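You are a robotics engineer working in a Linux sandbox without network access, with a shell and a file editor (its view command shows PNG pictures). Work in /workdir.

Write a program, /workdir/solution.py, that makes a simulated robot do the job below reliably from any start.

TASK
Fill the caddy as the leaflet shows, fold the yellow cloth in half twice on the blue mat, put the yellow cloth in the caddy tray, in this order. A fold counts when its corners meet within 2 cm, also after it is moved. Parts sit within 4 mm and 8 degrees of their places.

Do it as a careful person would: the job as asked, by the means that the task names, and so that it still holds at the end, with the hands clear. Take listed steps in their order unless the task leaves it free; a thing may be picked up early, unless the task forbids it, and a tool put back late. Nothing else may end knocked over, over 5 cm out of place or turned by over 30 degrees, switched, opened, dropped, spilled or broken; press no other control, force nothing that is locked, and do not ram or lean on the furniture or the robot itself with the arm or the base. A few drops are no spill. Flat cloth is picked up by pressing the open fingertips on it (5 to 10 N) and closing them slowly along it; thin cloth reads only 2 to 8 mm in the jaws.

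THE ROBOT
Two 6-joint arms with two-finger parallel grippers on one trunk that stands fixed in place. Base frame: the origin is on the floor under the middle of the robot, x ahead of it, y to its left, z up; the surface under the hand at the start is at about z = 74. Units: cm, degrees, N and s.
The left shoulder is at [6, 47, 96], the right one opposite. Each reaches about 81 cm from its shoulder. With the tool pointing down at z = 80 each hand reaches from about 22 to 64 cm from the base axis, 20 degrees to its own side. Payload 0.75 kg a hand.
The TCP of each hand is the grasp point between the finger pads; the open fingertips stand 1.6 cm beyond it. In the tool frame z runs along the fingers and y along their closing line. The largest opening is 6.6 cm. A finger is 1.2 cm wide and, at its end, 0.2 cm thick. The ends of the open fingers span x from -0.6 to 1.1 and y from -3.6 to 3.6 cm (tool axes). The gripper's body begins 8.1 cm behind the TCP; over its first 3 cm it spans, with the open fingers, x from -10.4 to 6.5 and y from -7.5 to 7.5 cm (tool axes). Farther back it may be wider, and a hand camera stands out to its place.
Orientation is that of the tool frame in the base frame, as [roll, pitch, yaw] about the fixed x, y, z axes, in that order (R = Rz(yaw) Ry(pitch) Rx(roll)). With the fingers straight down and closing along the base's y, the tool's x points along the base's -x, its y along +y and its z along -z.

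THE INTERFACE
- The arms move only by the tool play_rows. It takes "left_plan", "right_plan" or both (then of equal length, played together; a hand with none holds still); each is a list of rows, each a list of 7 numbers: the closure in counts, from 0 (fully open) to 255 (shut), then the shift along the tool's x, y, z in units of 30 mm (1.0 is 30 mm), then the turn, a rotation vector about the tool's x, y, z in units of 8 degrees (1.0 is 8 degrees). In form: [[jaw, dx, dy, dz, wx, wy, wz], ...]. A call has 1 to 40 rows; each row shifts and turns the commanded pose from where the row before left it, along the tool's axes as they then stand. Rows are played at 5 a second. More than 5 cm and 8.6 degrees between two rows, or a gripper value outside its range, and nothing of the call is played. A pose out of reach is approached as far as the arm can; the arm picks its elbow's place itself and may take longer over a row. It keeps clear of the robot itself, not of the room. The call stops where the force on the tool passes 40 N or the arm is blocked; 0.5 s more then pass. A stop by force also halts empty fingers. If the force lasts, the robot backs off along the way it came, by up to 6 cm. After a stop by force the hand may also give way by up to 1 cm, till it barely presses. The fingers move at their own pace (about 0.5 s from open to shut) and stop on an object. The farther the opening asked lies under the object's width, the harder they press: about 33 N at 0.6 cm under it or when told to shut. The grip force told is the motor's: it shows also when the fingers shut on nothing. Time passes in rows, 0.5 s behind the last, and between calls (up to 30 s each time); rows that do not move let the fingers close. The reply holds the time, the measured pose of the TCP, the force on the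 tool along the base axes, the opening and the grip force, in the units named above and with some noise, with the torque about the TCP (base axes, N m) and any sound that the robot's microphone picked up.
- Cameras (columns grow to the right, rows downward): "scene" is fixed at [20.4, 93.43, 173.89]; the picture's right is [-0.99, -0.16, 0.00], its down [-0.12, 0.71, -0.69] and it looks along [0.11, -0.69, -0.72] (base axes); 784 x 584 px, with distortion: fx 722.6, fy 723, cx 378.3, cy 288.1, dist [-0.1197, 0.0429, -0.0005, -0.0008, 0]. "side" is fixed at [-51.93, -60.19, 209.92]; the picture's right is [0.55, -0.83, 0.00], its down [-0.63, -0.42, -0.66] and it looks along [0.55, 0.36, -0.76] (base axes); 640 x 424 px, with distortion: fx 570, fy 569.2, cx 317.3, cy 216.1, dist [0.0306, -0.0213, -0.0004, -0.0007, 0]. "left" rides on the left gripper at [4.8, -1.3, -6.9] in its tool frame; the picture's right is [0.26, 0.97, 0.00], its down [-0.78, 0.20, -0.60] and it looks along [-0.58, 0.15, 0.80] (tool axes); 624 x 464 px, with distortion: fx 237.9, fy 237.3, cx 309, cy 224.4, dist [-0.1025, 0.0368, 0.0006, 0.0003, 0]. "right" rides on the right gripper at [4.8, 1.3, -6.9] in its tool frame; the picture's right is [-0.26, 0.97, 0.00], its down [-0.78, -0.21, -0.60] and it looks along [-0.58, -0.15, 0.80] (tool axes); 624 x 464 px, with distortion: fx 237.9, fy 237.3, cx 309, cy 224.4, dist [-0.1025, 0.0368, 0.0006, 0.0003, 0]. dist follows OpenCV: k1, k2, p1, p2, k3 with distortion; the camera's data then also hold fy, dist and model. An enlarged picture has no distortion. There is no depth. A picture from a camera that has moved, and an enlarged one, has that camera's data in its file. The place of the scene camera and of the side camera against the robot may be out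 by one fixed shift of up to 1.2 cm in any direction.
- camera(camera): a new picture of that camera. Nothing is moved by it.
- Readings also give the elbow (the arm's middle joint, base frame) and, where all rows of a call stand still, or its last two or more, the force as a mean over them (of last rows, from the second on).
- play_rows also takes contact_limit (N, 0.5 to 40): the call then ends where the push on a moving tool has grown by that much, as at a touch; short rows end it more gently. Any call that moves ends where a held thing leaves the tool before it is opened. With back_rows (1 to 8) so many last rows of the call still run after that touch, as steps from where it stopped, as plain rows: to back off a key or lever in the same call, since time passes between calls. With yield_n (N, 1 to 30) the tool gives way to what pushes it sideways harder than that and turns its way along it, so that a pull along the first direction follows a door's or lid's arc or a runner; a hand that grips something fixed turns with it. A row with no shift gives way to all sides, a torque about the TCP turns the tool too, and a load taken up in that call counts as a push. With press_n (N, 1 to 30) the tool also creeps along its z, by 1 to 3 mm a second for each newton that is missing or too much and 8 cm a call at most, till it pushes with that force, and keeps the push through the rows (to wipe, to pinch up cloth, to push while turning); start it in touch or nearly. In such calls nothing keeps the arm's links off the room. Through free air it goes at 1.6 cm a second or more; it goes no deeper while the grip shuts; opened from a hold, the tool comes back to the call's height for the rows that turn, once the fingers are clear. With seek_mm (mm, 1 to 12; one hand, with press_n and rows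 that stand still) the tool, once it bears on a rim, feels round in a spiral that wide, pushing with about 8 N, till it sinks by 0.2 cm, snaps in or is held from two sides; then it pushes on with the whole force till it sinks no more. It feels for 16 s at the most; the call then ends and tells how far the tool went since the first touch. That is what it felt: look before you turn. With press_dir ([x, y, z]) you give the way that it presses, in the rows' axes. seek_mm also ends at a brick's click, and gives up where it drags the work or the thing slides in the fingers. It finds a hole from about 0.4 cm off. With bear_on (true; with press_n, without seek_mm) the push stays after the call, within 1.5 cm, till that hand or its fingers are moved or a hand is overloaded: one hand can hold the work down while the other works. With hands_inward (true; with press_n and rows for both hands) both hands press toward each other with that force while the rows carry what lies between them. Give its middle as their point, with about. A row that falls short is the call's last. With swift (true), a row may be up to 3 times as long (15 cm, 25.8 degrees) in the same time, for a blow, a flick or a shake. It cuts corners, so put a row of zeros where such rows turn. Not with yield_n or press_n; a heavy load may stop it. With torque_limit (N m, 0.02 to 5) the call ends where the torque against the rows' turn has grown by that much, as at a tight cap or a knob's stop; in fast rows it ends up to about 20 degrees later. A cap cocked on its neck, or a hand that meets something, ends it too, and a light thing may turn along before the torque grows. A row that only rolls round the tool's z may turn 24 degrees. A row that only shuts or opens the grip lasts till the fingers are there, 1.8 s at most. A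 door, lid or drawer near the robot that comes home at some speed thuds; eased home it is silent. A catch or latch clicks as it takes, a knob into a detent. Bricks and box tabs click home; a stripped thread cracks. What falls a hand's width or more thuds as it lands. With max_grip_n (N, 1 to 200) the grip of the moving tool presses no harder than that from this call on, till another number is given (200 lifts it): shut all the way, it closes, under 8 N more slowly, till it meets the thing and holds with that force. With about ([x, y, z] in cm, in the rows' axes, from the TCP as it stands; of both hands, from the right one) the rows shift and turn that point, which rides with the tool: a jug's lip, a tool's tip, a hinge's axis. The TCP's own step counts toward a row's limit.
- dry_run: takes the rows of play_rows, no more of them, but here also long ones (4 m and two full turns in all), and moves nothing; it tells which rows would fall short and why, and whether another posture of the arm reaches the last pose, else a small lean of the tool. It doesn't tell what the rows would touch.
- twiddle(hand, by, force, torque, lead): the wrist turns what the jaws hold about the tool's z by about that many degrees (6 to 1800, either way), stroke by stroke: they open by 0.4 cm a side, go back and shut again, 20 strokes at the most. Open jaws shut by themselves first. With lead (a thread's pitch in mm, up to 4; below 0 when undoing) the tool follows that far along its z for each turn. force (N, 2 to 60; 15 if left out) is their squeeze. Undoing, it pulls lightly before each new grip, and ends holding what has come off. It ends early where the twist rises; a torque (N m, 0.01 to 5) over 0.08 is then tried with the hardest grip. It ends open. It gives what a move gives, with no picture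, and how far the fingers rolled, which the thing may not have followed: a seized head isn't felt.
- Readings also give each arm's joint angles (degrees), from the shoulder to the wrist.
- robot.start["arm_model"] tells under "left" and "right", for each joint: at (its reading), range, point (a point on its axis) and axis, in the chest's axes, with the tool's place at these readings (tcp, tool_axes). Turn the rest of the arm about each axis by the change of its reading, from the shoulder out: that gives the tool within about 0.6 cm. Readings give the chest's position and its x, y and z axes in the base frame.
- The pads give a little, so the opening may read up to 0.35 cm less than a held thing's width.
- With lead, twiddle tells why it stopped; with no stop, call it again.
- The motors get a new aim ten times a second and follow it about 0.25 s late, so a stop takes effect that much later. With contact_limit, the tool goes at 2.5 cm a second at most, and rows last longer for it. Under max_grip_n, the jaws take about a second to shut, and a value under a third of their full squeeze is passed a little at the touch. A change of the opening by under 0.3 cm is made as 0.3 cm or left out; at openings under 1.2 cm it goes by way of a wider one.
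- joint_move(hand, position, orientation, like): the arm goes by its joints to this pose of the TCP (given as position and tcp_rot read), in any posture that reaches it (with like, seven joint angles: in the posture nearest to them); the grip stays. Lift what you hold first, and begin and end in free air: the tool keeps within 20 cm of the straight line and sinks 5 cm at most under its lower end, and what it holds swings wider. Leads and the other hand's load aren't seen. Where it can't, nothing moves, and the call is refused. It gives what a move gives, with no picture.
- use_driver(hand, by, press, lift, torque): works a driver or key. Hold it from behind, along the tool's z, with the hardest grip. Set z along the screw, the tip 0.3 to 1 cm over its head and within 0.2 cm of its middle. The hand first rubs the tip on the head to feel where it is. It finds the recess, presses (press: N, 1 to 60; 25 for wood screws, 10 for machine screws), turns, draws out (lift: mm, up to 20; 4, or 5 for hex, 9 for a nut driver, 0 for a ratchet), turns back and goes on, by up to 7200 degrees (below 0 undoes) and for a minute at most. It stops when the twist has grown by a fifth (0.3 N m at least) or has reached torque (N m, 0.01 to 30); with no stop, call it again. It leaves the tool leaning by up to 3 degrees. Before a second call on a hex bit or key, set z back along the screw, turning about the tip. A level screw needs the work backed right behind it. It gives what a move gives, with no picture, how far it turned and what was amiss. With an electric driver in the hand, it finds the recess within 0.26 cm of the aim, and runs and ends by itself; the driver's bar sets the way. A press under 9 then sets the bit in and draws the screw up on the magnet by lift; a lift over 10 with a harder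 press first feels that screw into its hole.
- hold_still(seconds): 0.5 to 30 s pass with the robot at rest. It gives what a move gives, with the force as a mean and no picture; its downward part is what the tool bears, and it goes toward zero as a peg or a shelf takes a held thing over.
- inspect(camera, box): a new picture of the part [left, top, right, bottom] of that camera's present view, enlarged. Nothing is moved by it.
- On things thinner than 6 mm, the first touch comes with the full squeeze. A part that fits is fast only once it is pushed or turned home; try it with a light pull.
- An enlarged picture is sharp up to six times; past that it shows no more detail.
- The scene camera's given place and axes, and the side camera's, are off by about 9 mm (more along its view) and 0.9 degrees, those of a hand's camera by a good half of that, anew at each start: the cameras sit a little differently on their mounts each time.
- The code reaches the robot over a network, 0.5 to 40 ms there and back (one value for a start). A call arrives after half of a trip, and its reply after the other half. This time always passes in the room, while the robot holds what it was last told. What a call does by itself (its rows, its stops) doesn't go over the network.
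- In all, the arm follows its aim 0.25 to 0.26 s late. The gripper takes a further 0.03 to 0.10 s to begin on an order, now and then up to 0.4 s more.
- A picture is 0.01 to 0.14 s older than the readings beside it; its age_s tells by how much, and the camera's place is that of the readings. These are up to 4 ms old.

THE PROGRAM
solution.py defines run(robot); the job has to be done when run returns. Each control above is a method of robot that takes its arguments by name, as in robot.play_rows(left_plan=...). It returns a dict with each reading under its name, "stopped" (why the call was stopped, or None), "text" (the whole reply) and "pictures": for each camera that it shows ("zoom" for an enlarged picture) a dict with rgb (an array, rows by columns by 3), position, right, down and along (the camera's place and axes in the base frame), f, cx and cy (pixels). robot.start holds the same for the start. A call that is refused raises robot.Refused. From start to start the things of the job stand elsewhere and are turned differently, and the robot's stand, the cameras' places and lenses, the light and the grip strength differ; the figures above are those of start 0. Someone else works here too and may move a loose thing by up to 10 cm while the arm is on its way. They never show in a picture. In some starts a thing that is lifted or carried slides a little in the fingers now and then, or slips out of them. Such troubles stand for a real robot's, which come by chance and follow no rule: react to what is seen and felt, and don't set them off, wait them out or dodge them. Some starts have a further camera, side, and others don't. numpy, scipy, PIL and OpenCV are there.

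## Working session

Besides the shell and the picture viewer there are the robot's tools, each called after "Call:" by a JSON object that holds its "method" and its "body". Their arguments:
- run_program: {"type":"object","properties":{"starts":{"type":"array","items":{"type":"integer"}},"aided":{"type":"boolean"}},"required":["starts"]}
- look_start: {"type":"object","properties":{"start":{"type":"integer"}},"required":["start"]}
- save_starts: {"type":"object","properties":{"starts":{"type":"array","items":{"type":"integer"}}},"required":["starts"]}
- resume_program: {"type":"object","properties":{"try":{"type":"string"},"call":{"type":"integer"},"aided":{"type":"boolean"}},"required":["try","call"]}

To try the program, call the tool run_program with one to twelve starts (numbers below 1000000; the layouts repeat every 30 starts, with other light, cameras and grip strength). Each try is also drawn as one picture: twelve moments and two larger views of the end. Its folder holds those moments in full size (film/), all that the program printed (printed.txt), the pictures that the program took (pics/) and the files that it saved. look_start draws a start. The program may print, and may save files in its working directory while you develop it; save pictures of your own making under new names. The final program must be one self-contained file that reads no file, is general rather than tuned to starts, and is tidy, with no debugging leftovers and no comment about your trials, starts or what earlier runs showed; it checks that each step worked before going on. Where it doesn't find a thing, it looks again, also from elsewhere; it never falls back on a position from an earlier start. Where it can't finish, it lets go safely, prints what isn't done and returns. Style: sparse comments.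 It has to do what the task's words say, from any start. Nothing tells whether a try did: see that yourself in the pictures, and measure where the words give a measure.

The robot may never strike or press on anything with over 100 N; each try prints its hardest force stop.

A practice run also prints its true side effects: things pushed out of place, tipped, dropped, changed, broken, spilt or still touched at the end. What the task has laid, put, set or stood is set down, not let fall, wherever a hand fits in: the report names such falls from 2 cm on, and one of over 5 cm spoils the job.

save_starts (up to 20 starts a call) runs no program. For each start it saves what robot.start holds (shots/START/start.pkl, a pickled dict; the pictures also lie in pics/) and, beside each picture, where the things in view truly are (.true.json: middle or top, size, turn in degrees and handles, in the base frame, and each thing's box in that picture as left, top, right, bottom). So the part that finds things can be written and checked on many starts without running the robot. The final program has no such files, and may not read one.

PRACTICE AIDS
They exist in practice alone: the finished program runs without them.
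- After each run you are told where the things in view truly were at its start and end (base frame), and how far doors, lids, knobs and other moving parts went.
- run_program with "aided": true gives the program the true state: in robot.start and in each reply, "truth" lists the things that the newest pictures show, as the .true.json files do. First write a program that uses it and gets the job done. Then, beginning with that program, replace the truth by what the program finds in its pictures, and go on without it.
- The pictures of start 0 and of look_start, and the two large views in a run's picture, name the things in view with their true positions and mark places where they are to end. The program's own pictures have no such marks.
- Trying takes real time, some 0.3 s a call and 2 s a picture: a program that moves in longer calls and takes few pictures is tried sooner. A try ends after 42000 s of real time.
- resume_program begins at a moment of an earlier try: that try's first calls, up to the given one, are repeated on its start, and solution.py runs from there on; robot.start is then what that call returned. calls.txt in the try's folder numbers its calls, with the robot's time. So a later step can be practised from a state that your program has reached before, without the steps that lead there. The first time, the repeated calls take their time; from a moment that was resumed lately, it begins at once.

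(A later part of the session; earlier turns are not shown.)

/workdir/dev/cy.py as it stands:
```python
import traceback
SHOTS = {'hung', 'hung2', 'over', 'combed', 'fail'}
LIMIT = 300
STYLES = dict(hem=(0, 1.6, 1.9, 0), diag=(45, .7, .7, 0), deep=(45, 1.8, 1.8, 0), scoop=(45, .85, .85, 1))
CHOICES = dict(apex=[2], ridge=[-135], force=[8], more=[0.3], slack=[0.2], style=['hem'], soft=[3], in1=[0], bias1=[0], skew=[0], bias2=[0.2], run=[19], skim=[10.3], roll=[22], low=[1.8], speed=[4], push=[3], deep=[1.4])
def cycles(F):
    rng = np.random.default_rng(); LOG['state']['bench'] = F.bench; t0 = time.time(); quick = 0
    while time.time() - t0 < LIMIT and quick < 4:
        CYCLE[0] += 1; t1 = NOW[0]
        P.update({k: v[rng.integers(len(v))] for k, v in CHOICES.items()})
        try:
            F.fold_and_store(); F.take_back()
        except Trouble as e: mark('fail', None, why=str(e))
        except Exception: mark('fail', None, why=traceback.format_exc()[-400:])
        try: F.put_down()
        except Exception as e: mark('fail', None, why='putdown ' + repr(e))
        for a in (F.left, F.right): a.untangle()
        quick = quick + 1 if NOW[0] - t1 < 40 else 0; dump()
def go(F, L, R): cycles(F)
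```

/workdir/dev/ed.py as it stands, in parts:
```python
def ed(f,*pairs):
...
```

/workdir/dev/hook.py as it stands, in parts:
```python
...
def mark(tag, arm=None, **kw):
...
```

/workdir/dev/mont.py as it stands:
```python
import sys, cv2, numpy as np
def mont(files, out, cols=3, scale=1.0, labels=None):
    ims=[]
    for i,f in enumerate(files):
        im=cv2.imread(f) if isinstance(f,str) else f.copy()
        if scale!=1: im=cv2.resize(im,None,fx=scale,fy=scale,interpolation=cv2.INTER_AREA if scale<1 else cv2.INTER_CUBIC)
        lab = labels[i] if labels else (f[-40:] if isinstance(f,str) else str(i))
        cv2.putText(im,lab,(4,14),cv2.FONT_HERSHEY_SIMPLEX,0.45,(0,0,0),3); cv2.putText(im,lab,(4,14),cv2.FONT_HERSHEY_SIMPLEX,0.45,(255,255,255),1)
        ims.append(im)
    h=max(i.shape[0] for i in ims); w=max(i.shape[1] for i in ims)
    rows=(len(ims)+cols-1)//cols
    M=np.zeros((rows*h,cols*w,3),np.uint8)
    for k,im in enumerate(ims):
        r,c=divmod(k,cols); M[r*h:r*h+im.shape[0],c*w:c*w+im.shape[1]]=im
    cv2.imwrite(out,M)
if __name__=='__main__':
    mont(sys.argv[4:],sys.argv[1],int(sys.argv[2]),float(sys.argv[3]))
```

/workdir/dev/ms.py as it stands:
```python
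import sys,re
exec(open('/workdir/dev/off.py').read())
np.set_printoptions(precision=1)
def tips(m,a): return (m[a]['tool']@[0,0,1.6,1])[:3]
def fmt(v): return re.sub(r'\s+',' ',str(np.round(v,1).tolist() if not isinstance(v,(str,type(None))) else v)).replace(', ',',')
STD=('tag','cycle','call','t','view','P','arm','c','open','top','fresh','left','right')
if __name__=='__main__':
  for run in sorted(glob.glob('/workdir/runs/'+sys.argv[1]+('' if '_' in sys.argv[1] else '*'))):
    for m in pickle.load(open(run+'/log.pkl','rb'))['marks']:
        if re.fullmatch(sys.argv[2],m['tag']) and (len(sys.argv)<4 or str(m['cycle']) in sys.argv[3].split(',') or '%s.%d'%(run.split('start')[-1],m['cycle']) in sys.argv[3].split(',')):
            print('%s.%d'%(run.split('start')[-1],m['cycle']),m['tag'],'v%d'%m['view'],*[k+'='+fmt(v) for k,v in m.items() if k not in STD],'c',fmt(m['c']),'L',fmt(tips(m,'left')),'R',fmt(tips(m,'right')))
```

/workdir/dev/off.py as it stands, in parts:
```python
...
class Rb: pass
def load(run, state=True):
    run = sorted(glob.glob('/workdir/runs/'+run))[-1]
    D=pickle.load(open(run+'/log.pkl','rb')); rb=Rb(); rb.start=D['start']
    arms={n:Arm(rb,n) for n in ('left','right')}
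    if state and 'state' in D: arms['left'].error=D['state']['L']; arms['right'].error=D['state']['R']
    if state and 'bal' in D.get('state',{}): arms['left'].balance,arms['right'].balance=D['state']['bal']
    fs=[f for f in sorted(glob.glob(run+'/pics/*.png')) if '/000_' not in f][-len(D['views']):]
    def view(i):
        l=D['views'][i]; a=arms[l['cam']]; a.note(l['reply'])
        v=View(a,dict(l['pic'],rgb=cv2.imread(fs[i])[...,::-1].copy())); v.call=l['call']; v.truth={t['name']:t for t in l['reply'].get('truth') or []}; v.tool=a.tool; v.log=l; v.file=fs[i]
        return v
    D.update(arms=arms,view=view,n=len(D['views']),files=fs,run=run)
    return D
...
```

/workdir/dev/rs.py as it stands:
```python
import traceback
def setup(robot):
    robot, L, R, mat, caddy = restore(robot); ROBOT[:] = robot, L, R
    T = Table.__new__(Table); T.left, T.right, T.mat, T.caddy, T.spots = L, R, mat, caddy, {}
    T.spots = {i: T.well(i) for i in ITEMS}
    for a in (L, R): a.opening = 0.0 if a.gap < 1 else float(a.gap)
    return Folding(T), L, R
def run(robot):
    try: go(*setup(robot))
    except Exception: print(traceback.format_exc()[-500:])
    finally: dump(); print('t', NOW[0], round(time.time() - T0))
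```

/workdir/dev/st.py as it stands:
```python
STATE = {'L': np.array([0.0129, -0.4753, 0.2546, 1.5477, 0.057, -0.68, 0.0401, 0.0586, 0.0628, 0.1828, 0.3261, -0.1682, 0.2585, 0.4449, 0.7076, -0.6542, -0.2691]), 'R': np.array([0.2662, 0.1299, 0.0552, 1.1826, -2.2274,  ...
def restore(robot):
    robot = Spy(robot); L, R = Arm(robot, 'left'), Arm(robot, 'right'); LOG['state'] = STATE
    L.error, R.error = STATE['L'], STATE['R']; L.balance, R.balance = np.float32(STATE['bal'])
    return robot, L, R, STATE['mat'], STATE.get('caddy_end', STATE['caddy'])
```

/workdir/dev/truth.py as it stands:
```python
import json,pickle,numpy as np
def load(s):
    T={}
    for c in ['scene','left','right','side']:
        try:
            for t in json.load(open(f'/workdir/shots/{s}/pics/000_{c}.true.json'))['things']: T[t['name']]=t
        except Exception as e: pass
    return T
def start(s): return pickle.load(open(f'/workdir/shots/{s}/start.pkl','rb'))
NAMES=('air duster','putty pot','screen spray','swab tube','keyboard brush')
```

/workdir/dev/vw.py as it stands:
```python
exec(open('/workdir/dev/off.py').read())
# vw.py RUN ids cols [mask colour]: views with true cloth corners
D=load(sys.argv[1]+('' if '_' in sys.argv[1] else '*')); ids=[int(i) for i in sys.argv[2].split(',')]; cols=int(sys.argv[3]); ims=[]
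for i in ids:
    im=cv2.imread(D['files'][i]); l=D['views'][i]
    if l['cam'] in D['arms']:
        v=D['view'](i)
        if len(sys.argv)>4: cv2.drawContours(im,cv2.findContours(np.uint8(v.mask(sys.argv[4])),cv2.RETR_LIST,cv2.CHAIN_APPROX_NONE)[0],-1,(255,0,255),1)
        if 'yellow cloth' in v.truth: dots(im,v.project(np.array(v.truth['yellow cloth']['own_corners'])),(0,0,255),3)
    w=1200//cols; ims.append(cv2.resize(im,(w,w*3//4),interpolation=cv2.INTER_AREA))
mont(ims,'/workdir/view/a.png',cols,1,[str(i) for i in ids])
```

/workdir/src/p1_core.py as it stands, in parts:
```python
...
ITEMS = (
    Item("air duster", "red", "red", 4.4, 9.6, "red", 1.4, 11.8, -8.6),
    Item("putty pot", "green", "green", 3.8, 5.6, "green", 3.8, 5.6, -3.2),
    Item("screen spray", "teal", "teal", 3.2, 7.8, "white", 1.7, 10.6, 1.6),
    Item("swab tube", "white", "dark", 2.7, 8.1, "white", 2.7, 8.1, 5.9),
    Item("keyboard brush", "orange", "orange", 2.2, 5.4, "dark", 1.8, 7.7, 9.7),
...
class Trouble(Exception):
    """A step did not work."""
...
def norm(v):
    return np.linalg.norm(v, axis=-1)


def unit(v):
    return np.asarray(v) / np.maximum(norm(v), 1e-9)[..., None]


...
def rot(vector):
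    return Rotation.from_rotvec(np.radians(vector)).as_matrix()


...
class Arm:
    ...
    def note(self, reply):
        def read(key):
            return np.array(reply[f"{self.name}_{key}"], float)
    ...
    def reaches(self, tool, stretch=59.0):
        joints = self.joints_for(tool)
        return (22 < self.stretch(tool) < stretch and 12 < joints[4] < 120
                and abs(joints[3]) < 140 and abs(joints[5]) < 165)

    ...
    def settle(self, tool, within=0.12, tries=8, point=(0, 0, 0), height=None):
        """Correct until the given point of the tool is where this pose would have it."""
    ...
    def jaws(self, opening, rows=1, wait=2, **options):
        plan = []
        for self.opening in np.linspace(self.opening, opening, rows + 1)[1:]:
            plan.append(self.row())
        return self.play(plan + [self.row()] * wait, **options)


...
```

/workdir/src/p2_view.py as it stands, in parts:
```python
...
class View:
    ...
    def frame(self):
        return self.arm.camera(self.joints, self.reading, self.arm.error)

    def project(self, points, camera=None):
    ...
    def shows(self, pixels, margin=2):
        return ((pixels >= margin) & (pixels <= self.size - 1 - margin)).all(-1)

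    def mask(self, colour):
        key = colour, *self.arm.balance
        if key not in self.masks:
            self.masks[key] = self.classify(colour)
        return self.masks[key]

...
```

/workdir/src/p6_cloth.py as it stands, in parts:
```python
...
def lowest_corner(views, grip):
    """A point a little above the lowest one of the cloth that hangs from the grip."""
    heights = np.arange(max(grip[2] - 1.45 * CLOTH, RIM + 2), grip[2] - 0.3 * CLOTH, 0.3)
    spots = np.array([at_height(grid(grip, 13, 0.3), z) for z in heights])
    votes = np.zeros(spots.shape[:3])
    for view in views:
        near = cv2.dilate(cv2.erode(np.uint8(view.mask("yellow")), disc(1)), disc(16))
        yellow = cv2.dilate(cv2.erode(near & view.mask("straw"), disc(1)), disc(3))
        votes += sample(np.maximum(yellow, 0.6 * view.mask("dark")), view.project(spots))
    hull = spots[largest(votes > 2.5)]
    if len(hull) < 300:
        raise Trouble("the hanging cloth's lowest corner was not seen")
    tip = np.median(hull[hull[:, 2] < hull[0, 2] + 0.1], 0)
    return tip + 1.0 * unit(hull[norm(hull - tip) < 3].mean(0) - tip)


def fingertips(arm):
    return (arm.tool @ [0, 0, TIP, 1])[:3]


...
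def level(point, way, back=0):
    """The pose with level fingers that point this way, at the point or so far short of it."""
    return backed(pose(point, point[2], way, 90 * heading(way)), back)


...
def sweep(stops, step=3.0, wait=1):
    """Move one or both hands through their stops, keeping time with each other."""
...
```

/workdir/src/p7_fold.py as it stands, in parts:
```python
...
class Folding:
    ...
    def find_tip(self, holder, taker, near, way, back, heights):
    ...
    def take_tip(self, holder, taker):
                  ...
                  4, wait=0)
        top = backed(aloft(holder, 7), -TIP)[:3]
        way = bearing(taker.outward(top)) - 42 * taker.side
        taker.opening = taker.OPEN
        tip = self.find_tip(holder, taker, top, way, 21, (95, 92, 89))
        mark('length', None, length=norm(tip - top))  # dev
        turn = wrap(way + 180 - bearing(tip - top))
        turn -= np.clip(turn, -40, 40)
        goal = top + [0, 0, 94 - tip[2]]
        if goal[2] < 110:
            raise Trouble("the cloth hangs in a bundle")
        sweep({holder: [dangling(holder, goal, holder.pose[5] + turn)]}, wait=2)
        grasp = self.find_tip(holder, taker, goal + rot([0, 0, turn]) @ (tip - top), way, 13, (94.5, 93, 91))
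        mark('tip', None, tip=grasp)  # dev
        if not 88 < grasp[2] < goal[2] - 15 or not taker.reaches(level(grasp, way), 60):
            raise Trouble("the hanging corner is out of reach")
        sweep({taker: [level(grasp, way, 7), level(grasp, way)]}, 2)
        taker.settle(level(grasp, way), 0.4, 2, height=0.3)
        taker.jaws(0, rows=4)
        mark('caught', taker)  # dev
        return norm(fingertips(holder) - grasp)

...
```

```bash
cd /workdir && tail -8 runs/049_start0/log.txt | cut -c1-250; python3 dev/ms.py 049 'caught|fail|pinched' | cut -c1-300; python3 dev/vw.py 049 4,8,11,15,18,19 3
```

```text
[23 235 147] MARK length 0.31 6.57 {'length': np.float64(27.041572663465594)}
[30 242 178] MARK tip 0.31 6.57 {'tip': array([42.21,  1.25, 95.58])}
[33 252 217] MARK caught 0.31 0.19 {}
[42 268 266] MARK length 6.60 0.15 {'length': np.float64(36.53030168838133)}
[49 277 294] MARK tip 6.60 0.15 {'tip': array([41.57,  0.75, 92.1 ])}
[52 282 305] MARK caught 0.00 0.15 {}
[53 284 312] STOP play_rows stopped in row 8 (right hand): the held thing left the tool; the commanded pose is now the measured one
[54 284 312] MARK fail 0.00 0.00 {'why': 'the right hand does not hold the cloth'}
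0.1 pinched v4 opening=3.5 gap=3.1 c [[40.9,17.5,77.4],[45.6,14.8,74.3],[55.4,5.0,74.3],[58.7,21.9,77.5]] L [45.8,19.2,75.9] R [32.0,-28.1,95.4]
0.1 caught v11 c [[34.3,10.0,117.1],[37.6,1.7,105.9],[42.1,0.8,96.1],[36.8,4.5,97.5]] L [38.1,6.6,117.7] R [42.2,2.6,95.3]
0.1 caught v18 c [[41.7,-1.9,90.5],[41.6,-9.4,102.7],[36.1,-7.5,131.3],[40.9,-5.0,104.0]] L [41.4,-0.9,91.8] R [37.9,-7.1,130.8]
0.1 fail v19 why=the right hand does not hold the cloth c [[40.9,-7.6,74.5],[31.9,-19.1,74.3],[41.0,-21.5,74.5],[37.8,-14.3,77.1]] L [35.4,10.0,102.6] R [34.7,-13.3,116.7]
```

View /workdir/view/a.png

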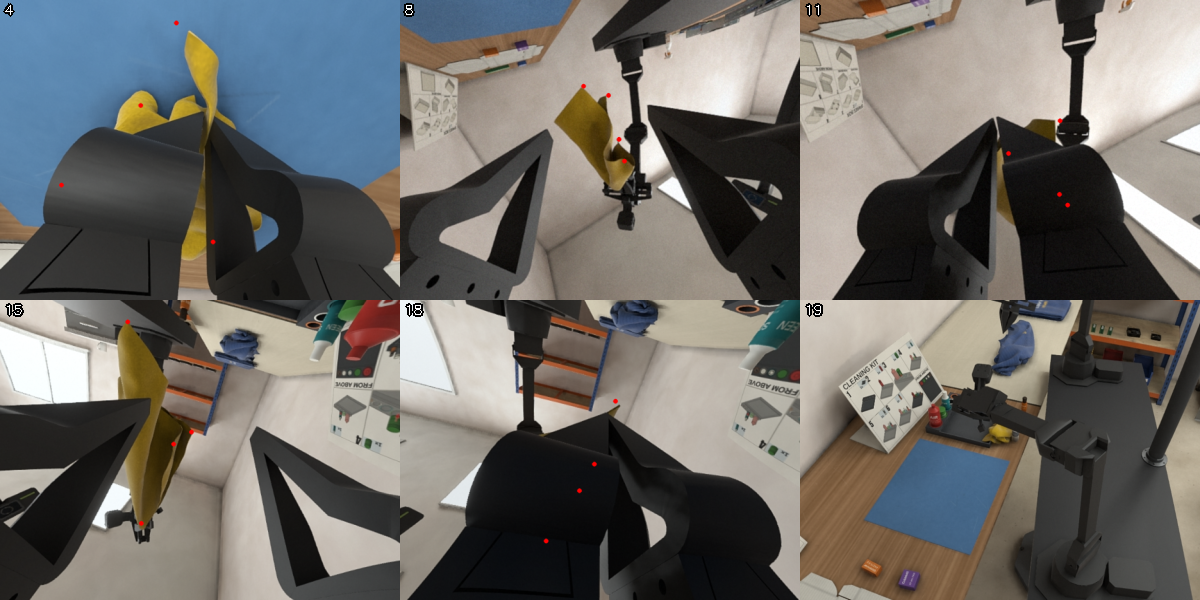

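```bash
cd /workdir && python3 dev/ms.py 049 'tip|length' | cut -c1-300; python3 dev/vw.py 049 8,9,10,15,16,17 3 yellow
```

```text
0.1 length v7 length=27.0 c [[33.9,10.5,124.6],[36.8,1.4,116.2],[42.0,1.4,104.9],[36.6,4.2,107.6]] L [37.4,7.4,126.7] R [41.9,-12.1,91.9]
0.1 tip v10 tip=[42.2,1.3,95.6] c [[34.3,10.0,117.1],[37.7,1.6,105.9],[41.8,1.4,94.6],[36.9,4.4,97.7]] L [38.1,6.6,117.7] R [41.9,-16.1,92.6]
0.1 length v14 length=36.5 c [[40.4,-12.0,88.2],[34.9,-7.6,99.7],[37.2,-7.3,127.6],[38.2,-9.0,100.8]] L [41.9,11.9,92.4] R [37.5,-7.1,126.0]
0.1 tip v17 tip=[41.6,0.8,92.1] c [[42.2,-1.6,90.6],[41.2,-10.0,102.6],[36.1,-7.5,131.3],[40.9,-5.4,103.9]] L [44.7,7.5,93.0] R [37.9,-7.1,130.8]
```

View /workdir/view/a.png

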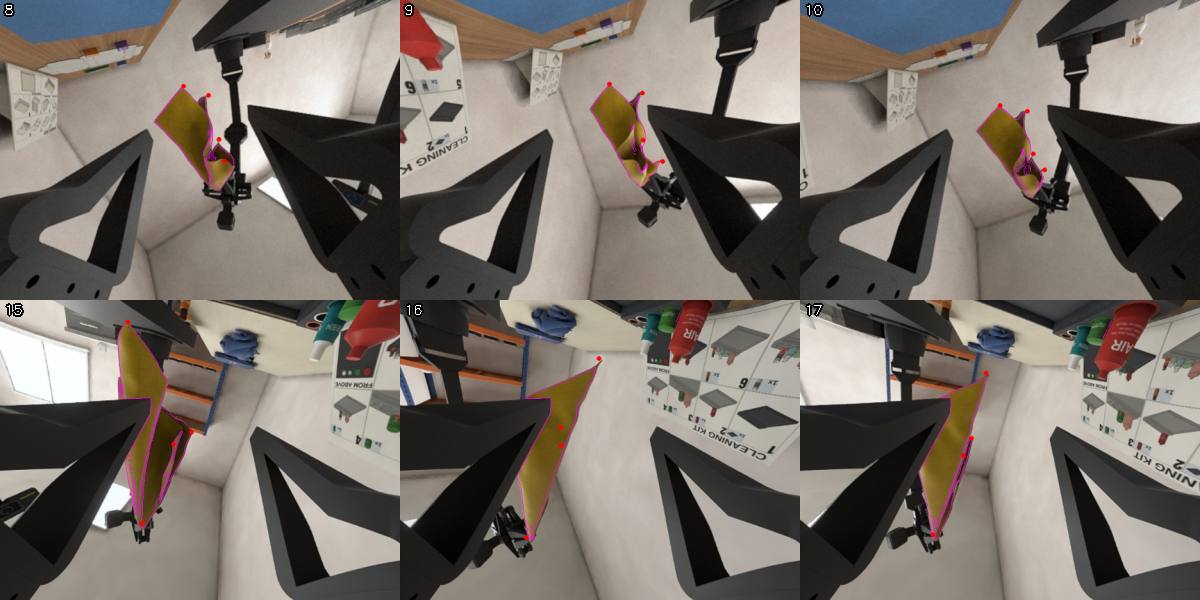

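```bash
cd /workdir && python3 - <<'E'
import sys; sys.path.insert(0,'dev')
from ed import ed
ed('src/p6_cloth.py',
"    votes = np.zeros(spots.shape[:3])\n","    votes, fingers = np.zeros(spots.shape[:3]), np.all([view.mask(\"dark\") for view in views], 0)\n",
'0.6 * view.mask("dark")','0.6 * fingers',
"tip + 1.0 * unit(hull[norm(hull - tip) < 3].mean(0) - tip)","tip + 2.0 * unit(hull[norm(hull - tip) < 3.5].mean(0) - tip)")
ed('src/p7_fold.py',
("        grasp = self.find_tip(holder, taker, goal","        return norm(fingertips(holder) - grasp)"),
"""        grasp = goal + rot([0, 0, turn]) @ (tip - top)
        for deeper in (0.5, 1.5):
            if taker.opening == 0:
                taker.jaws(taker.OPEN)
                sweep({taker: [level(grasp, way, 9)]})
            grasp = self.find_tip(holder, taker, grasp, way, 13, (94.5, 93, 91))
            mark('tip', None, tip=grasp)  # dev
            if not 88 < grasp[2] < goal[2] - 13 or not taker.reaches(level(grasp, way), 60):
                raise Trouble("the hanging corner is out of reach")
            sweep({taker: [level(grasp, way, 7), level(grasp, way, -deeper)]}, 2)
            taker.settle(level(grasp, way, -deeper), 0.4, 2, height=0.3)
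            taker.jaws(0, rows=4)
            mark('caught', taker, gap=10 * taker.gap)  # dev
            if taker.gap > 0.03:
                break
""","goal = top + [0, 0, 94 - tip[2]]","goal = top + [0, 0, 95 - tip[2]]")
E
cat > dev/t8.py <<'E'
exec(open('/workdir/dev/off.py').read())
for run in sorted(glob.glob('/workdir/runs/'+sys.argv[1]+'*')):
    D=load(run.split('/')[-1])
    for m in D['marks']:
        if m['tag'] in ('tip','length'):
            vs=[D['view'](i) for i in range(m['view']-2,m['view']+1)]; h='left' if vs[0].arm.name=='right' else 'right'
            c=m['c'][m['c'][:,2].argmin()]
            try: print(run[-7:],m['cycle'],m['tag'],h,(lowest_corner(vs,(m[h]['tool']@[0,0,1.6,1])[:3])-c).round(1))
            except Trouble as e: print(e)
E
python3 dev/t8.py 049; python3 dev/t8.py 039;  dev/mk.sh dev/st.py dev/rs.py dev/cy.py
```

```text
_start0 1 length left [ 0.1 -4.5 -0.5]
_start0 1 tip left [ 0.6 -0.1  2. ]
_start0 1 length right [1.2 1.  2.7]
_start0 1 tip right [-2.1  4.8  3.3]
_start0 2 length left [-0.1  0.2  2.4]
_start0 2 tip left [-0.1  1.1  2.5]
_start0 3 length left [-0.8  0.1  2. ]
_start0 3 tip left [-0.8  0.5  1.9]
_start0 4 length left [-0.6 -0.8  4.3]
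_start0 4 tip left [-0.6  1.1  5.2]
_start0 5 length left [-0.6  0.3  2.1]
_start0 5 tip left [0.  0.9 2.2]
_start0 6 length left [-5.  -7.3  2. ]
_start0 6 tip left [-0.7 -0.2  2.2]
```

Call:
{"method": "resume_program", "body": {"try": "039_start0", "call": 158, "aided": true}}

```text
start 0: the program ran to its end; ended at 540 s after 178 calls; force stops 0; side effects: none; picture: runs/050_start0/film.png
truly, at the start (base frame, cm): air duster middle [32.5, -5.3, 79.9], turned -26.0 degrees; putty pot middle [27.5, -19.3, 76.8], turned 145.0 degrees; screen spray middle [33.4, -12.1, 79.3], turned 169.0 degrees; swab tube middle [28.5, -10.8, 78.0], turned -97.0 degrees; keyboard brush middle [26.7, -27.7, 77.8], turned -112.0 degrees; yellow cloth middle [53.8, 16.8, 76.0], its own corners [[41.8, 19.5, 75.6], [45.9, 15.8, 74.3], [55.4, 5.0, 74.3], [58.7, 21.7, 77.6]], 29% lying open; blue mat top [50.5, 17.5, 74.2], turned -100.0 degrees; caddy tray top [46.5, -17.3, 74.4], turned -100.0 degrees; caddy middle [49.5, -17.8, 75.5], turned -100.0 degrees
truly, at the end (base frame, cm): air duster middle [60.3, -11.9, 80.3], turned -81.0 degrees; putty pot middle [59.4, -17.2, 77.2], turned 153.0 degrees; screen spray middle [58.6, -22.1, 79.7], turned -127.0 degrees; swab tube middle [57.8, -26.3, 78.4], turned -74.0 degrees; keyboard brush middle [57.2, -30.1, 78.2], turned -94.0 degrees; yellow cloth middle [48.4, 5.0, 75.3], its own corners [[37.5, 1.1, 76.0], [58.6, 0.2, 75.1], [31.4, 6.5, 75.1], [58.5, 1.8, 74.9]], 25% lying open; blue mat top [50.5, 17.5, 74.2], turned -100.0 degrees; caddy tray top [45.6, -18.2, 74.4], turned -100.0 degrees; fan carton middle [50.7, 51.4, 75.2], turned -93.0 degrees; caddy middle [48.5, -18.7, 75.5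], turned -100.0 degrees; paste carton middle [62.6, 49.9, 75.1], turned -16.0 degrees; white spares box right front ear middle [47.6, 60.8, 74.1], turned to -0.0 degrees (shut 90.0, open 0.0); white spares box right side middle [57.3, 59.1, 74.1], turned to 0.0 degrees (shut 90.0, open 0.0); white spares box right back ear middle [66.6, 57.6, 74.1], turned to 0.0 degrees (shut 90.0, open 0.0)
truly, parts that move: white spares box right front ear turns from 90 (shut) to 0 (open) degrees: -0 at the start, -0 to -0 on the way, -0 at the end; white spares box right side turns from 90 (shut) to 0 (open) degrees: 0 at the start, 0 to 0 on the way, 0 at the end; white spares box inner wall turns from 90 (shut) to 0 (open) degrees: 0 at the start, 0 to 0 on the way, 0 at the end; white spares box wall top turns from 90 (shut) to 0 (open) degrees: -0 at the start, -0 to -0 on the way, -0 at the end; white spares box right back ear turns from 90 (shut) to 0 (open) degrees: 0 at the start, 0 to 0 on the way, 0 at the end; white spares box right lid wing turns from 90 (shut) to 0 (open) degrees: 0 at the start, 0 to 0 on the way, 0 at the end
t 540.1 833
```

```bash
cd /workdir && python3 dev/ms.py 050 '(?!pressed).*' | sed 's/ c \[.*//' | cut -c1-420
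```

```text
0.1 corners v2 corners=[[44.9,14.9],[42.6,19.6]] blunt=[5.0,1.7] width=5.2 area=246.5
0.1 pinched v4 opening=3.5 gap=5.0
0.1 length v7 length=25.9
0.1 tip v10 tip=[41.0,-2.4,95.1]
0.1 caught v11 gap=0.0
0.1 tip v14 tip=[41.2,-3.1,95.3]
0.1 caught v15 gap=0.0
0.1 length v18 length=32.1
0.1 tip v21 tip=[41.5,-5.0,93.1]
0.1 caught v22 gap=1.5
0.1 combed v23
0.1 trail v25 spot=[49.7,19.0] wide=9.7 far=21.0
0.1 pinched v27 opening=2.8 gap=2.5
0.1 paged v28
0.1 hung v29
0.1 corners v32 corners=[[40.5,6.5],[41.8,30.2]] blunt=[5.1,0.3] width=23.8 area=641.9
0.1 pinched v34 opening=3.5 gap=1.9
0.1 length v37 length=32.7
0.1 tip v40 tip=[36.3,2.3,95.1]
0.1 caught v41 gap=0.9
0.1 length v44 length=35.8
0.1 tip v47 tip=[36.3,0.1,95.2]
0.1 caught v48 gap=1.2
0.1 combed v49
0.1 trail v51 spot=[52.4,20.3] wide=8.7 far=23.3
0.1 pinched v53 opening=2.8 gap=7.1
0.1 paged v54
0.1 fail v55 why=the left hand does not hold the cloth
```

```bash
cd /workdir && python3 dev/ms.py 050 'tip|caught|combed|trail|paged|hung|fail' | cut -c1-260; grep STOP runs/050_start0/log.txt | cut -c1-150; python3 dev/tg.py 050 'caught|combed|trail|pinched|paged|hung|corners|fail' 6
```

```text
0.1 tip v10 tip=[41.0,-2.4,95.1] c [[34.1,9.7,118.1],[39.8,5.2,110.7],[40.3,-3.1,93.1],[37.5,5.1,97.7]] L [38.1,6.8,118.0] R [42.4,-16.0,92.6]
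0.1 caught v11 gap=0.0 c [[34.1,9.7,118.1],[39.7,5.3,110.7],[40.9,-4.4,93.4],[37.4,5.0,97.7]] L [38.1,6.8,118.0] R [40.8,-0.5,94.9]
0.1 tip v14 tip=[41.2,-3.1,95.3] c [[34.1,9.7,118.1],[39.8,5.3,110.7],[40.3,-4.1,93.2],[37.4,5.0,97.7]] L [38.1,6.8,118.0] R [43.4,-13.6,92.8]
0.1 caught v15 gap=0.0 c [[34.1,9.7,118.1],[39.8,5.3,110.7],[40.9,-4.7,93.4],[37.4,5.1,97.7]] L [38.1,6.8,118.0] R [40.5,0.2,95.2]
0.1 tip v21 tip=[41.5,-5.0,93.1] c [[42.2,-5.7,91.1],[33.8,-9.4,102.7],[36.8,-10.6,129.9],[34.3,-2.5,103.5]] L [45.8,8.5,93.1] R [37.9,-6.9,126.3]
0.1 caught v22 gap=1.5 c [[41.4,-5.9,91.2],[34.0,-9.1,102.7],[36.8,-10.6,129.9],[35.1,-2.5,103.5]] L [41.1,-7.2,93.3] R [37.9,-6.9,126.3]
0.1 combed v23 c [[-9.3,18.0,90.0],[6.7,0.0,84.0],[-10.1,-18.6,92.7],[3.9,2.5,83.6]] L [-9.2,16.1,88.6] R [-9.3,-16.1,88.3]
0.1 trail v25 spot=[49.7,19.0] wide=9.7 far=21.0 c [[41.6,39.4,75.4],[53.1,17.5,74.8],[32.3,3.4,81.8],[51.6,19.9,74.5]] L [47.5,21.8,101.5] R [33.2,6.1,77.5]
0.1 paged v28 c [[51.0,31.9,74.9],[52.7,17.8,75.0],[32.3,3.4,81.8],[40.1,21.9,91.4]] L [38.5,21.4,90.9] R [33.2,6.1,77.5]
0.1 hung v29 c [[32.4,32.0,82.3],[33.2,6.6,83.3],[27.2,4.0,108.7],[33.2,29.5,105.2]] L [32.7,27.9,105.2] R [28.4,7.2,104.8]
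0.1 tip v40 tip=[36.3,2.3,95.1] c [[34.1,7.6,127.0],[42.9,9.5,103.6],[35.1,1.3,93.0],[39.1,8.2,104.5]] L [38.2,6.9,127.4] R [38.1,-8.2,92.6]
0.1 caught v41 gap=0.9 c [[34.1,7.6,127.0],[43.1,9.5,103.7],[36.0,1.5,93.5],[39.1,8.5,104.6]] L [38.2,6.9,127.4] R [35.9,4.4,94.9]
0.1 tip v47 tip=[36.3,0.1,95.2] c [[35.8,-0.2,93.2],[41.4,-4.1,105.7],[36.2,-9.3,131.8],[39.0,-10.1,106.1]] L [38.4,10.7,92.9] R [38.0,-7.2,130.3]
0.1 caught v48 gap=1.2 c [[35.9,0.3,93.7],[40.8,-4.2,105.6],[36.2,-9.3,131.8],[38.9,-10.2,106.1]] L [35.8,-1.9,95.4] R [38.0,-7.2,130.3]
0.1 combed v49 c [[-9.8,19.6,90.7],[4.9,2.0,85.0],[-9.9,-18.3,90.9],[7.3,1.7,84.2]] L [-9.4,17.3,88.6] R [-9.3,-17.5,88.3]
0.1 trail v51 spot=[52.4,20.3] wide=8.7 far=23.3 c [[40.1,43.2,74.1],[56.4,18.9,74.8],[33.1,5.4,80.1],[55.8,19.6,74.5]] L [47.8,21.7,101.4] R [33.5,6.6,77.6]
0.1 paged v54 c [[51.4,36.9,74.4],[55.7,18.4,75.2],[33.1,5.4,80.1],[42.3,23.2,92.0]] L [39.7,23.1,93.2] R [33.5,6.6,77.6]
0.1 fail v55 why=the left hand does not hold the cloth c [[20.7,-17.5,66.1],[23.8,-18.7,80.1],[22.1,-12.6,106.7],[22.6,-14.7,79.6]] L [22.6,11.9,103.5] R [22.5,-11.9,104.2]
[172 528 809] STOP play_rows stopped in row 8 (left hand): the held thing left the tool; the commanded pose is now the measured one
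19
```

View /workdir/view/a.png

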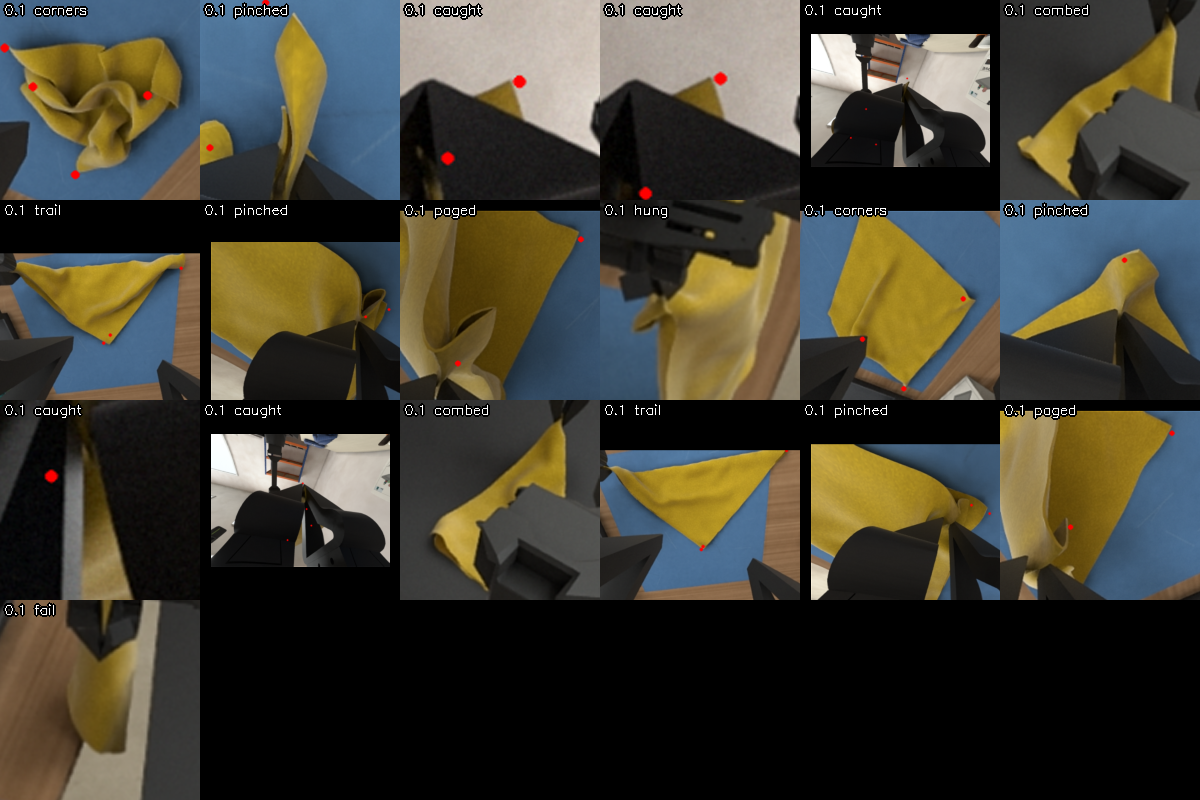

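```bash
cd /workdir
cat > dev/t9.py <<'E'
exec(open('/workdir/dev/off.py').read())
np.set_printoptions(precision=1)
for run in sorted(glob.glob('/workdir/runs/'+sys.argv[1]+'*')):
    if not os.path.exists(run+'/log.pkl'): continue
    D=pickle.load(open(run+'/log.pkl','rb'))
    if not D['ev'] or len(D['ev'][0])!=4 or 'state' not in D: continue
    D=load(run.split('/')[-1]); out=[]
    for call,name,foot,tool in D['ev']:
        it=[i for i in ITEMS if i.name==name][0]; vs=[l for l in D['views'] if l['call']>call][:3]; s=''
        for l in vs[::2]:
            a=D['arms'][l['cam']]; a.note(l['reply']); t=[t for t in l['reply'].get('truth') or [] if t['name']==name]
            if not t: s+=' -'; continue
            t=t[0]; up=a.tool[:3,:3]@tool[2,:3]; mid=(a.tool@[*foot,1])[:3]+up*it.height/2; d=np.array(t['centre'])-mid
            s+=' %.1f,%.1f/%d'%(norm(d[:2]),d[2],t.get('tilt',0))
        out.append('%s %s%d%s'%(name.split()[1][:3],a.name[0],np.degrees(np.arccos(-tool[2,2])),s))
    print(run.split('/')[-1].replace('start',''),' | '.join(out))
E
python3 dev/t9.py 0 2>&1 | tail -30; python3 - <<'E'
import pickle
D=pickle.load(open('/workdir/runs/032_start2/log.pkl','rb'))
print([t for t in D['views'][25]['reply']['truth'] if 'pot' in t['name'] or 'spray' in t['name']])
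E
```

```text
Traceback (most recent call last):
  File "/workdir/dev/t9.py", line 6, in <module>
    if not D['ev'] or len(D['ev'][0])!=4 or 'state' not in D: continue
           ~^^^^^^
KeyError: 'ev'
[{'name': 'putty pot', 'centre': [33.7, -29.9, 76.8], 'size': [3.8, 3.8, 5.6], 'yaw': 14.0, 'tilt': 0, 'foot_top_z': [74.0, 79.6]}, {'name': 'screen spray', 'centre': [24.2, -28.8, 79.3], 'size': [3.2, 3.2, 10.6], 'yaw': -54.0, 'tilt': 0, 'foot_top_z': [74.0, 84.6]}]
```

```bash
cd /workdir && sed -i "s/not D\['ev'\]/not D.get('ev')/" dev/t9.py; python3 dev/t9.py 0 2>&1 | tail -30; grep -h STOP runs/03[12]_start*/log.txt | grep -v "^\[[2-9][0-9][0-9] " | cut -c1-130 | head
```

```text
013_0 dus r20 0.9,0.0/7 1.1,0.1/2 | pot r12 0.9,-0.0/8 1.0,0.0/1 | spr r4 1.0,0.2/9 1.0,0.2/0 | tub r0 0.8,0.2/9 0.8,0.1/1 | bru r12 1.0,-0.0/8 1.1,0.0/0
013_4 dus l11 0.1,0.0/9 0.1,-0.0/0 | pot l67
013_5 dus r51 0.4,-0.1/9 0.5,-0.1/1 | pot r48 0.5,-0.1/8 0.6,-0.1/9 | spr r40 31.8,-4.4/0 32.0,-0.5/0 | tub r55 0.4,-0.0/9 0.4,-0.0/2 | bru r51 1.1,0.0/9 1.1,0.1/9
013_9 dus l43 0.5,0.2/9 0.5,0.2/9 | pot r12 0.6,-0.0/8 0.6,-0.0/1 | spr r4 0.5,0.1/8 0.4,0.1/1 | tub r0 0.3,0.2/9 0.3,0.3/1 | bru r24 0.6,0.2/9 0.6,0.1/8
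031_3 dus r35 0.5,0.0/9 0.4,0.2/1 | pot r27 0.4,0.1/9 0.3,0.2/1 | spr r20 0.5,0.0/9 0.5,0.0/10 | tub r16 0.3,-0.1/9 0.2,0.1/1 | bru r16 0.5,-0.0/9 0.4,0.2/1
032_16 dus r23 0.4,0.1/8 0.3,0.1/1 | pot r16 0.4,0.1/8 0.3,0.1/1 | spr r8 0.4,0.0/9 0.4,0.0/0 | tub r7 0.5,0.1/10 0.5,0.1/7 | bru r12 0.5,-0.0/9 0.4,0.2/1
032_2 dus r16 1.2,0.1/6 1.1,0.1/1 | pot r7 30.8,-4.6/90 31.3,-0.9/90 | spr r0 1.1,0.2/9 1.1,0.2/0 | tub r0 1.1,0.1/9 1.1,0.2/13 | bru r16 1.1,0.1/9 1.1,0.1/0
032_21 dus l24 0.2,-0.0/8 0.2,-0.0/11 | pot r36 0.3,0.1/9 0.3,0.1/9 | spr r28 0.2,0.1/7 0.1,0.1/7 | tub r24 0.4,0.0/8 0.4,0.1/1 | bru r20 0.3,-0.0/9 0.2,0.1/0
[79 131 135] STOP play_rows stopped in row 7 (right hand): the held thing left the tool; the commanded pose is now the measured on
[91 152 151] STOP play_rows stopped in row 3 (right hand): the force on the tool passed its limit at 40 N (the readings are from a
```

```bash
cd /workdir && for r in 032_start21 013_start9 013_start5; do echo $r; grep -E "hover \[|dipped|down \[|done|\('(left|right)" runs/$r/log.txt | sed -E 's/^\[[0-9 ]*\] //; s/ +/ /g; s/array//' | cut -c1-75 | paste -sd'|' | sed 's/|done/\n  done/g' | cut -c1-520 | head -6; done
```

```text
032_start21
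air duster ('left', ([ 24. , -63.64, -37.8 , 0.9 ]))|hover [ 0.37 -0.05 0.87] 4.28 [ 2.8 -2.7 -6. ]|dipped [ 0.57 -0. -0.14] 4.28 [-20.6 16.5 2.1]|hover [0.89 0.02 1.29] 4.26 [ 1.8 -0.7 -1.1]|dipped [-0.44 0.16 -1.52] 4.26 [-20.4 16. -1.5]|down [-0.16 0.16 -2.57] 4.26 [ 5.4 -5.4 4.7]
  done [-0.09 0.24 0.87] [ 0. -0.05] [74.4, 86.2] 0|putty pot ('right', ([ 36. , -36.1 , 41.64, 0.15]))|hover [ 0.31 -0.01 0.86] 3.67 [16.3 15.4 -5.8]|dipped [ 0.48 0.03 -0.27] 3.67 [-16.6 -16.4 4.7]|hover [0.6 0.12 0.9 ] 3.67 [10.5 9.6 -5.2]|dipped [-0.21 0.27 -1.29] 3.67 [-10.5 -10.1 0.9]|down [ 0.13 0.29 -2.51] 3.67 [-1.3 -1.2 2.9]
  done [-0.48 -0.33 0.44] [-0.1 0. ] [74.4, 80.0] 0|screen spray ('right', ([28. , 79.98, 58.55, 0.86]))|hover [ 0.27 -0.06 0.8 ] 3.06 [-1.4 -1.1 -5.6]|dipped [ 0.38 -0.05 -0.17] 3.06 [-19.1 -14. 4.2]|hover [0.57 0.2 0.94] 3.06 [-3.2 -1. -3.3]|dipped [-0.1 0.15 -0.89] 3.06 [-18.9 -14. 1. ]|down [ 0.13 0.14 -2.66] 3.06 [-16.1 -14.3 7.5]
  done [-0.16 -0.05 -0.2 ] [-0.15 0.1 ] [74.4, 85.0] 0|swab tube ('right', ([24. , 28.86, 65.48, 0.85]))|hover [ 0.4 -0.06 1.05] 2.55 [-6. -3.3 -2.1]|dipped [-0.29 0.1 -1.66] 2.55 [-19.1 -12.3 0.2]|down [-0.09 0.12 -2.62] 2.55 [1.1 0.1 5.8]
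  done [-0.17 -0.27 -0.87] [-0.1 0.1] [74.4, 82.5] 0|keyboard brush ('right', ([ 20. , 112.64, 72.43, 0.83]))|hover [0.45 0. 0.93] 2.05 [11. 5.2 -4.5]|dipped [ 0.05 -0.13 -0.96] 2.05 [-18.1 -10.3 0.6]|down [ 0.24 -0.12 -2.62] 2.05 [-3.9 -0.9 6.6]
  done [ 0.09 -0.14 -0.04] [-0.25 0.1 ] [74.4, 82.1] 0
013_start9
air duster ('left', ([ 44. , -131.76, -45.16, 0.84]))|hover [ 0.37 -0.02 0.9 ] 4.29 [ 16.3 -16.4 -5.4]|dipped [ 0.24 0.15 -0.25] 4.29 [-18.1 18. 2.7]|hover [0.59 0.12 1.11] 4.29 [-5.8 5.5 -3.7]|dipped [ 0.4 0. -0.24] 4.29 [-19.6 17.3 3.7]|hover [ 0.5 -0.15 1.07] 4.29 [ 17.4 -16.6 -6. ]|dipped [ 0.19 -0.28 -0.16] 4.29 [-18.2 16.6 0.8]|down [ 1.44 -0.37 -0.18] 4.29 [-12.8 12.1 14.9]
  done [-0.42 0.14 1.16] None [73.4, 79.4] 90|putty pot ('right', ([12. , 30.87, 66.05, 0.85]))|hover [0.37 0.01 0.84] 3.66 [17.6 11.6 -3.8]|dipped [ 0.19 -0.04 -0.92] 3.66 [-19.8 -14.4 -0.7]|down [ 0.25 -0. -2.6 ] 3.66 [-18.7 -13.6 5.8]
  done [-0.01 -0.1 -0.16] [-0.1 0.1] [74.4, 80.0] 0|screen spray ('right', ([ 4. , 35.29, 52.55, 0.87]))|hover [0.36 0.1 0.95] 3.09 [17.6 11.7 -3. ]|dipped [-0.05 -0.1 -1.26] 3.09 [-19.3 -12.8 -0.2]|down [-0.08 -0.12 -2.69] 3.09 [-6.2 -4.4 5.1]
  done [-0.01 -0.11 -0.23] [ 0. -0.05] [74.4, 85.0] 0|swab tube ('right', ([ 0. , 65.03, 79.09, 0.82]))|hover [ 0.27 -0.07 1.08] 2.55 [11.1 5. -0.2]|dipped [-0.03 -0.1 -1.37] 2.55 [-17.4 -10. -0.1]|down [ 0.06 -0.14 -2.83] 2.55 [4.2 2.6 4.5]
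  done [0.06 0.01 0.21] [0.05 0. ] [74.4, 82.5] 0|keyboard brush ('right', ([ 24. , 182.67, 55.81, 0.47]))|hover [0.42 0.05 0.93] 2.07 [11.3 4.2 -5.2]|dipped [ 0.47 -0.42 -0.19] 2.07 [-12.6 -4.7 11.5]|hover [0.54 0.13 0.95] 2.07 [-3. 0.9 -5.8]|dipped [-0.24 0.23 -1.4 ] 2.07 [-12.3 -4.8 2.2]|down [-0.08 0.13 -2.75] 2.07 [-2.4 -2.6 6.9]
  done [-0.25 -0.04 -0.7 ] [0.05 0.1 ] [74.4, 82.1] 0
013_start5
air duster ('right', ([ 52. , 138.03, 22.85, 0.8 ]))|hover [0.36 0.02 0.97] 4.26 [ 8.6 7.8 -8.5]|dipped [ 0.1 0.11 -0.75] 4.26 [-16.7 -13.7 0.8]|down [ 0.43 0.02 -2.42] 4.26 [1.8 3. 2.3]
  done [ 0.13 0.11 -0.34] [-0.25 -0.3 ] [74.4, 86.2] 0|putty pot ('right', ([ 48. , -56.93, 48.9 , 0.59]))|hover [ 0.27 -0.04 0.65] 3.65 [15.6 6. -7.8]|dipped [ 0.29 -0.07 -0.05] 3.65 [-19.1 -7.6 4.6]|hover [0.71 0.16 1.15] 3.65 [15.5 6.2 -6.7]|dipped [ 0.21 -0.02 -0.04] 3.65 [-15.2 -6.1 5.6]|hover [ 0.59 -0.12 1.06] 3.65 [ 6.3 1.9 -5.2]|dipped [-0.06 -0.28 -0.8 ] 3.65 [-13.9 -6.5 3.3]|down [-0. -0.25 -1.25] 3.65 [5.8 2.7 1.7]
  done [ 0.24 0.05 -0.42] [-0.25 -0.2 ] [74.4, 80.0] 0|screen spray ('right', ([ 40. , -35.19, 25.16, 0.62]))|hover [0.73 0.08 1.45] 0.0 [-4.2 -1.2 -3.9]|dipped [-0.12 0.02 -1.49] 0.0 [-19.2 -9.2 2.5]|down [ 0.17 0.04 -2.54] 0.0 [3.6 3.1 2.7]
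  done [-0.04 0. -0.02] None [74.0, 84.6] 0|swab tube ('right', ([ 56. , -13.94, 61.83, 0.55]))|hover [0.24 0.15 0.62] 2.55 [13. 1.4 -3.6]|dipped [ 0.05 0.02 -0.98] 2.55 [-19.9 -4.6 4.1]|down [ 0.09 -0.01 -1.61] 2.55 [ 4.6 -0.3 1.8]
  done [-0.03 0.02 -0.01] [ 0. -0.1] [74.4, 82.5] 0|keyboard brush ('right', ([ 52. , -29.76, 38.8 , 0.51]))|hover [0.34 0.01 0.78] 2.05 [ 0.2 -0.9 -5.6]|dipped [ 0.48 -0.28 0.03] 2.05 [-13.3 -3.2 8.2]|hover [0.63 0.19 0.83] 2.05 [-0.4 0.4 -6.9]|dipped [ 0.2 -0.23 0.02] 2.05 [-13.7 -3.4 7.8]|hover [ 0.61 -0.19 0.84] 2.05 [-1.2 0.2 -7. ]|dipped [ 0.31 -0.3 0.05] 2.05 [-7.7 -2.1 6.2]|down [ 1.41 -0.69 -0.05] 2.05 [-11.1 -4.7 20. ]
  done [0.01 0.04 0. ] None [77.0, 84.7] 0
```

```bash
cd /workdir && cat > dev/ic.py <<'E'
exec(open('/workdir/dev/off.py').read())
# ic.py run:item:n ... : biggest crops of an item
ims=[];tags=[]
for a in sys.argv[1:]:
    run,name,n,lying=a.split(':'); D=load(run); c=[]
    for i,l in enumerate(D['views']):
        t=[t for t in l['reply'].get('truth') or [] if name in t['name']]
        if t and l['cam'] in D['arms'] and (t[0].get('tilt',0)>40)==bool(int(lying)) and (int(lying) or t[0]['foot_top_z'][0]<74.2):
            v=D['view'](i); p=v.project(np.array(t[0]['centre'])); d=norm(v.frame[:3,3]-t[0]['centre'])
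            if v.shows(p,40) and p[1]<200: c.append((d,i,p))
    for d,i,p in sorted(c,key=lambda x:x[0])[:int(n)]:
        k=100/(240*8/d); ims.append(cv2.warpAffine(cv2.imread(D['files'][i]),np.array([[k,0,100-k*p[0]],[0,k,100-k*p[1]]]),(200,200),flags=cv2.INTER_CUBIC)); tags.append('%s %d d%d'%(name,i,d))
mont(ims,'/workdir/view/a.png',6,1,tags)
E
python3 dev/ic.py 032_start2:pot:3:1 013_start9:duster:3:1 032_start16:pot:2:0 032_start16:tube:3:0 032_start16:spray:2:0 032_start16:brush:3:0 032_start16:duster:2:0
```

```text
(no output)
```

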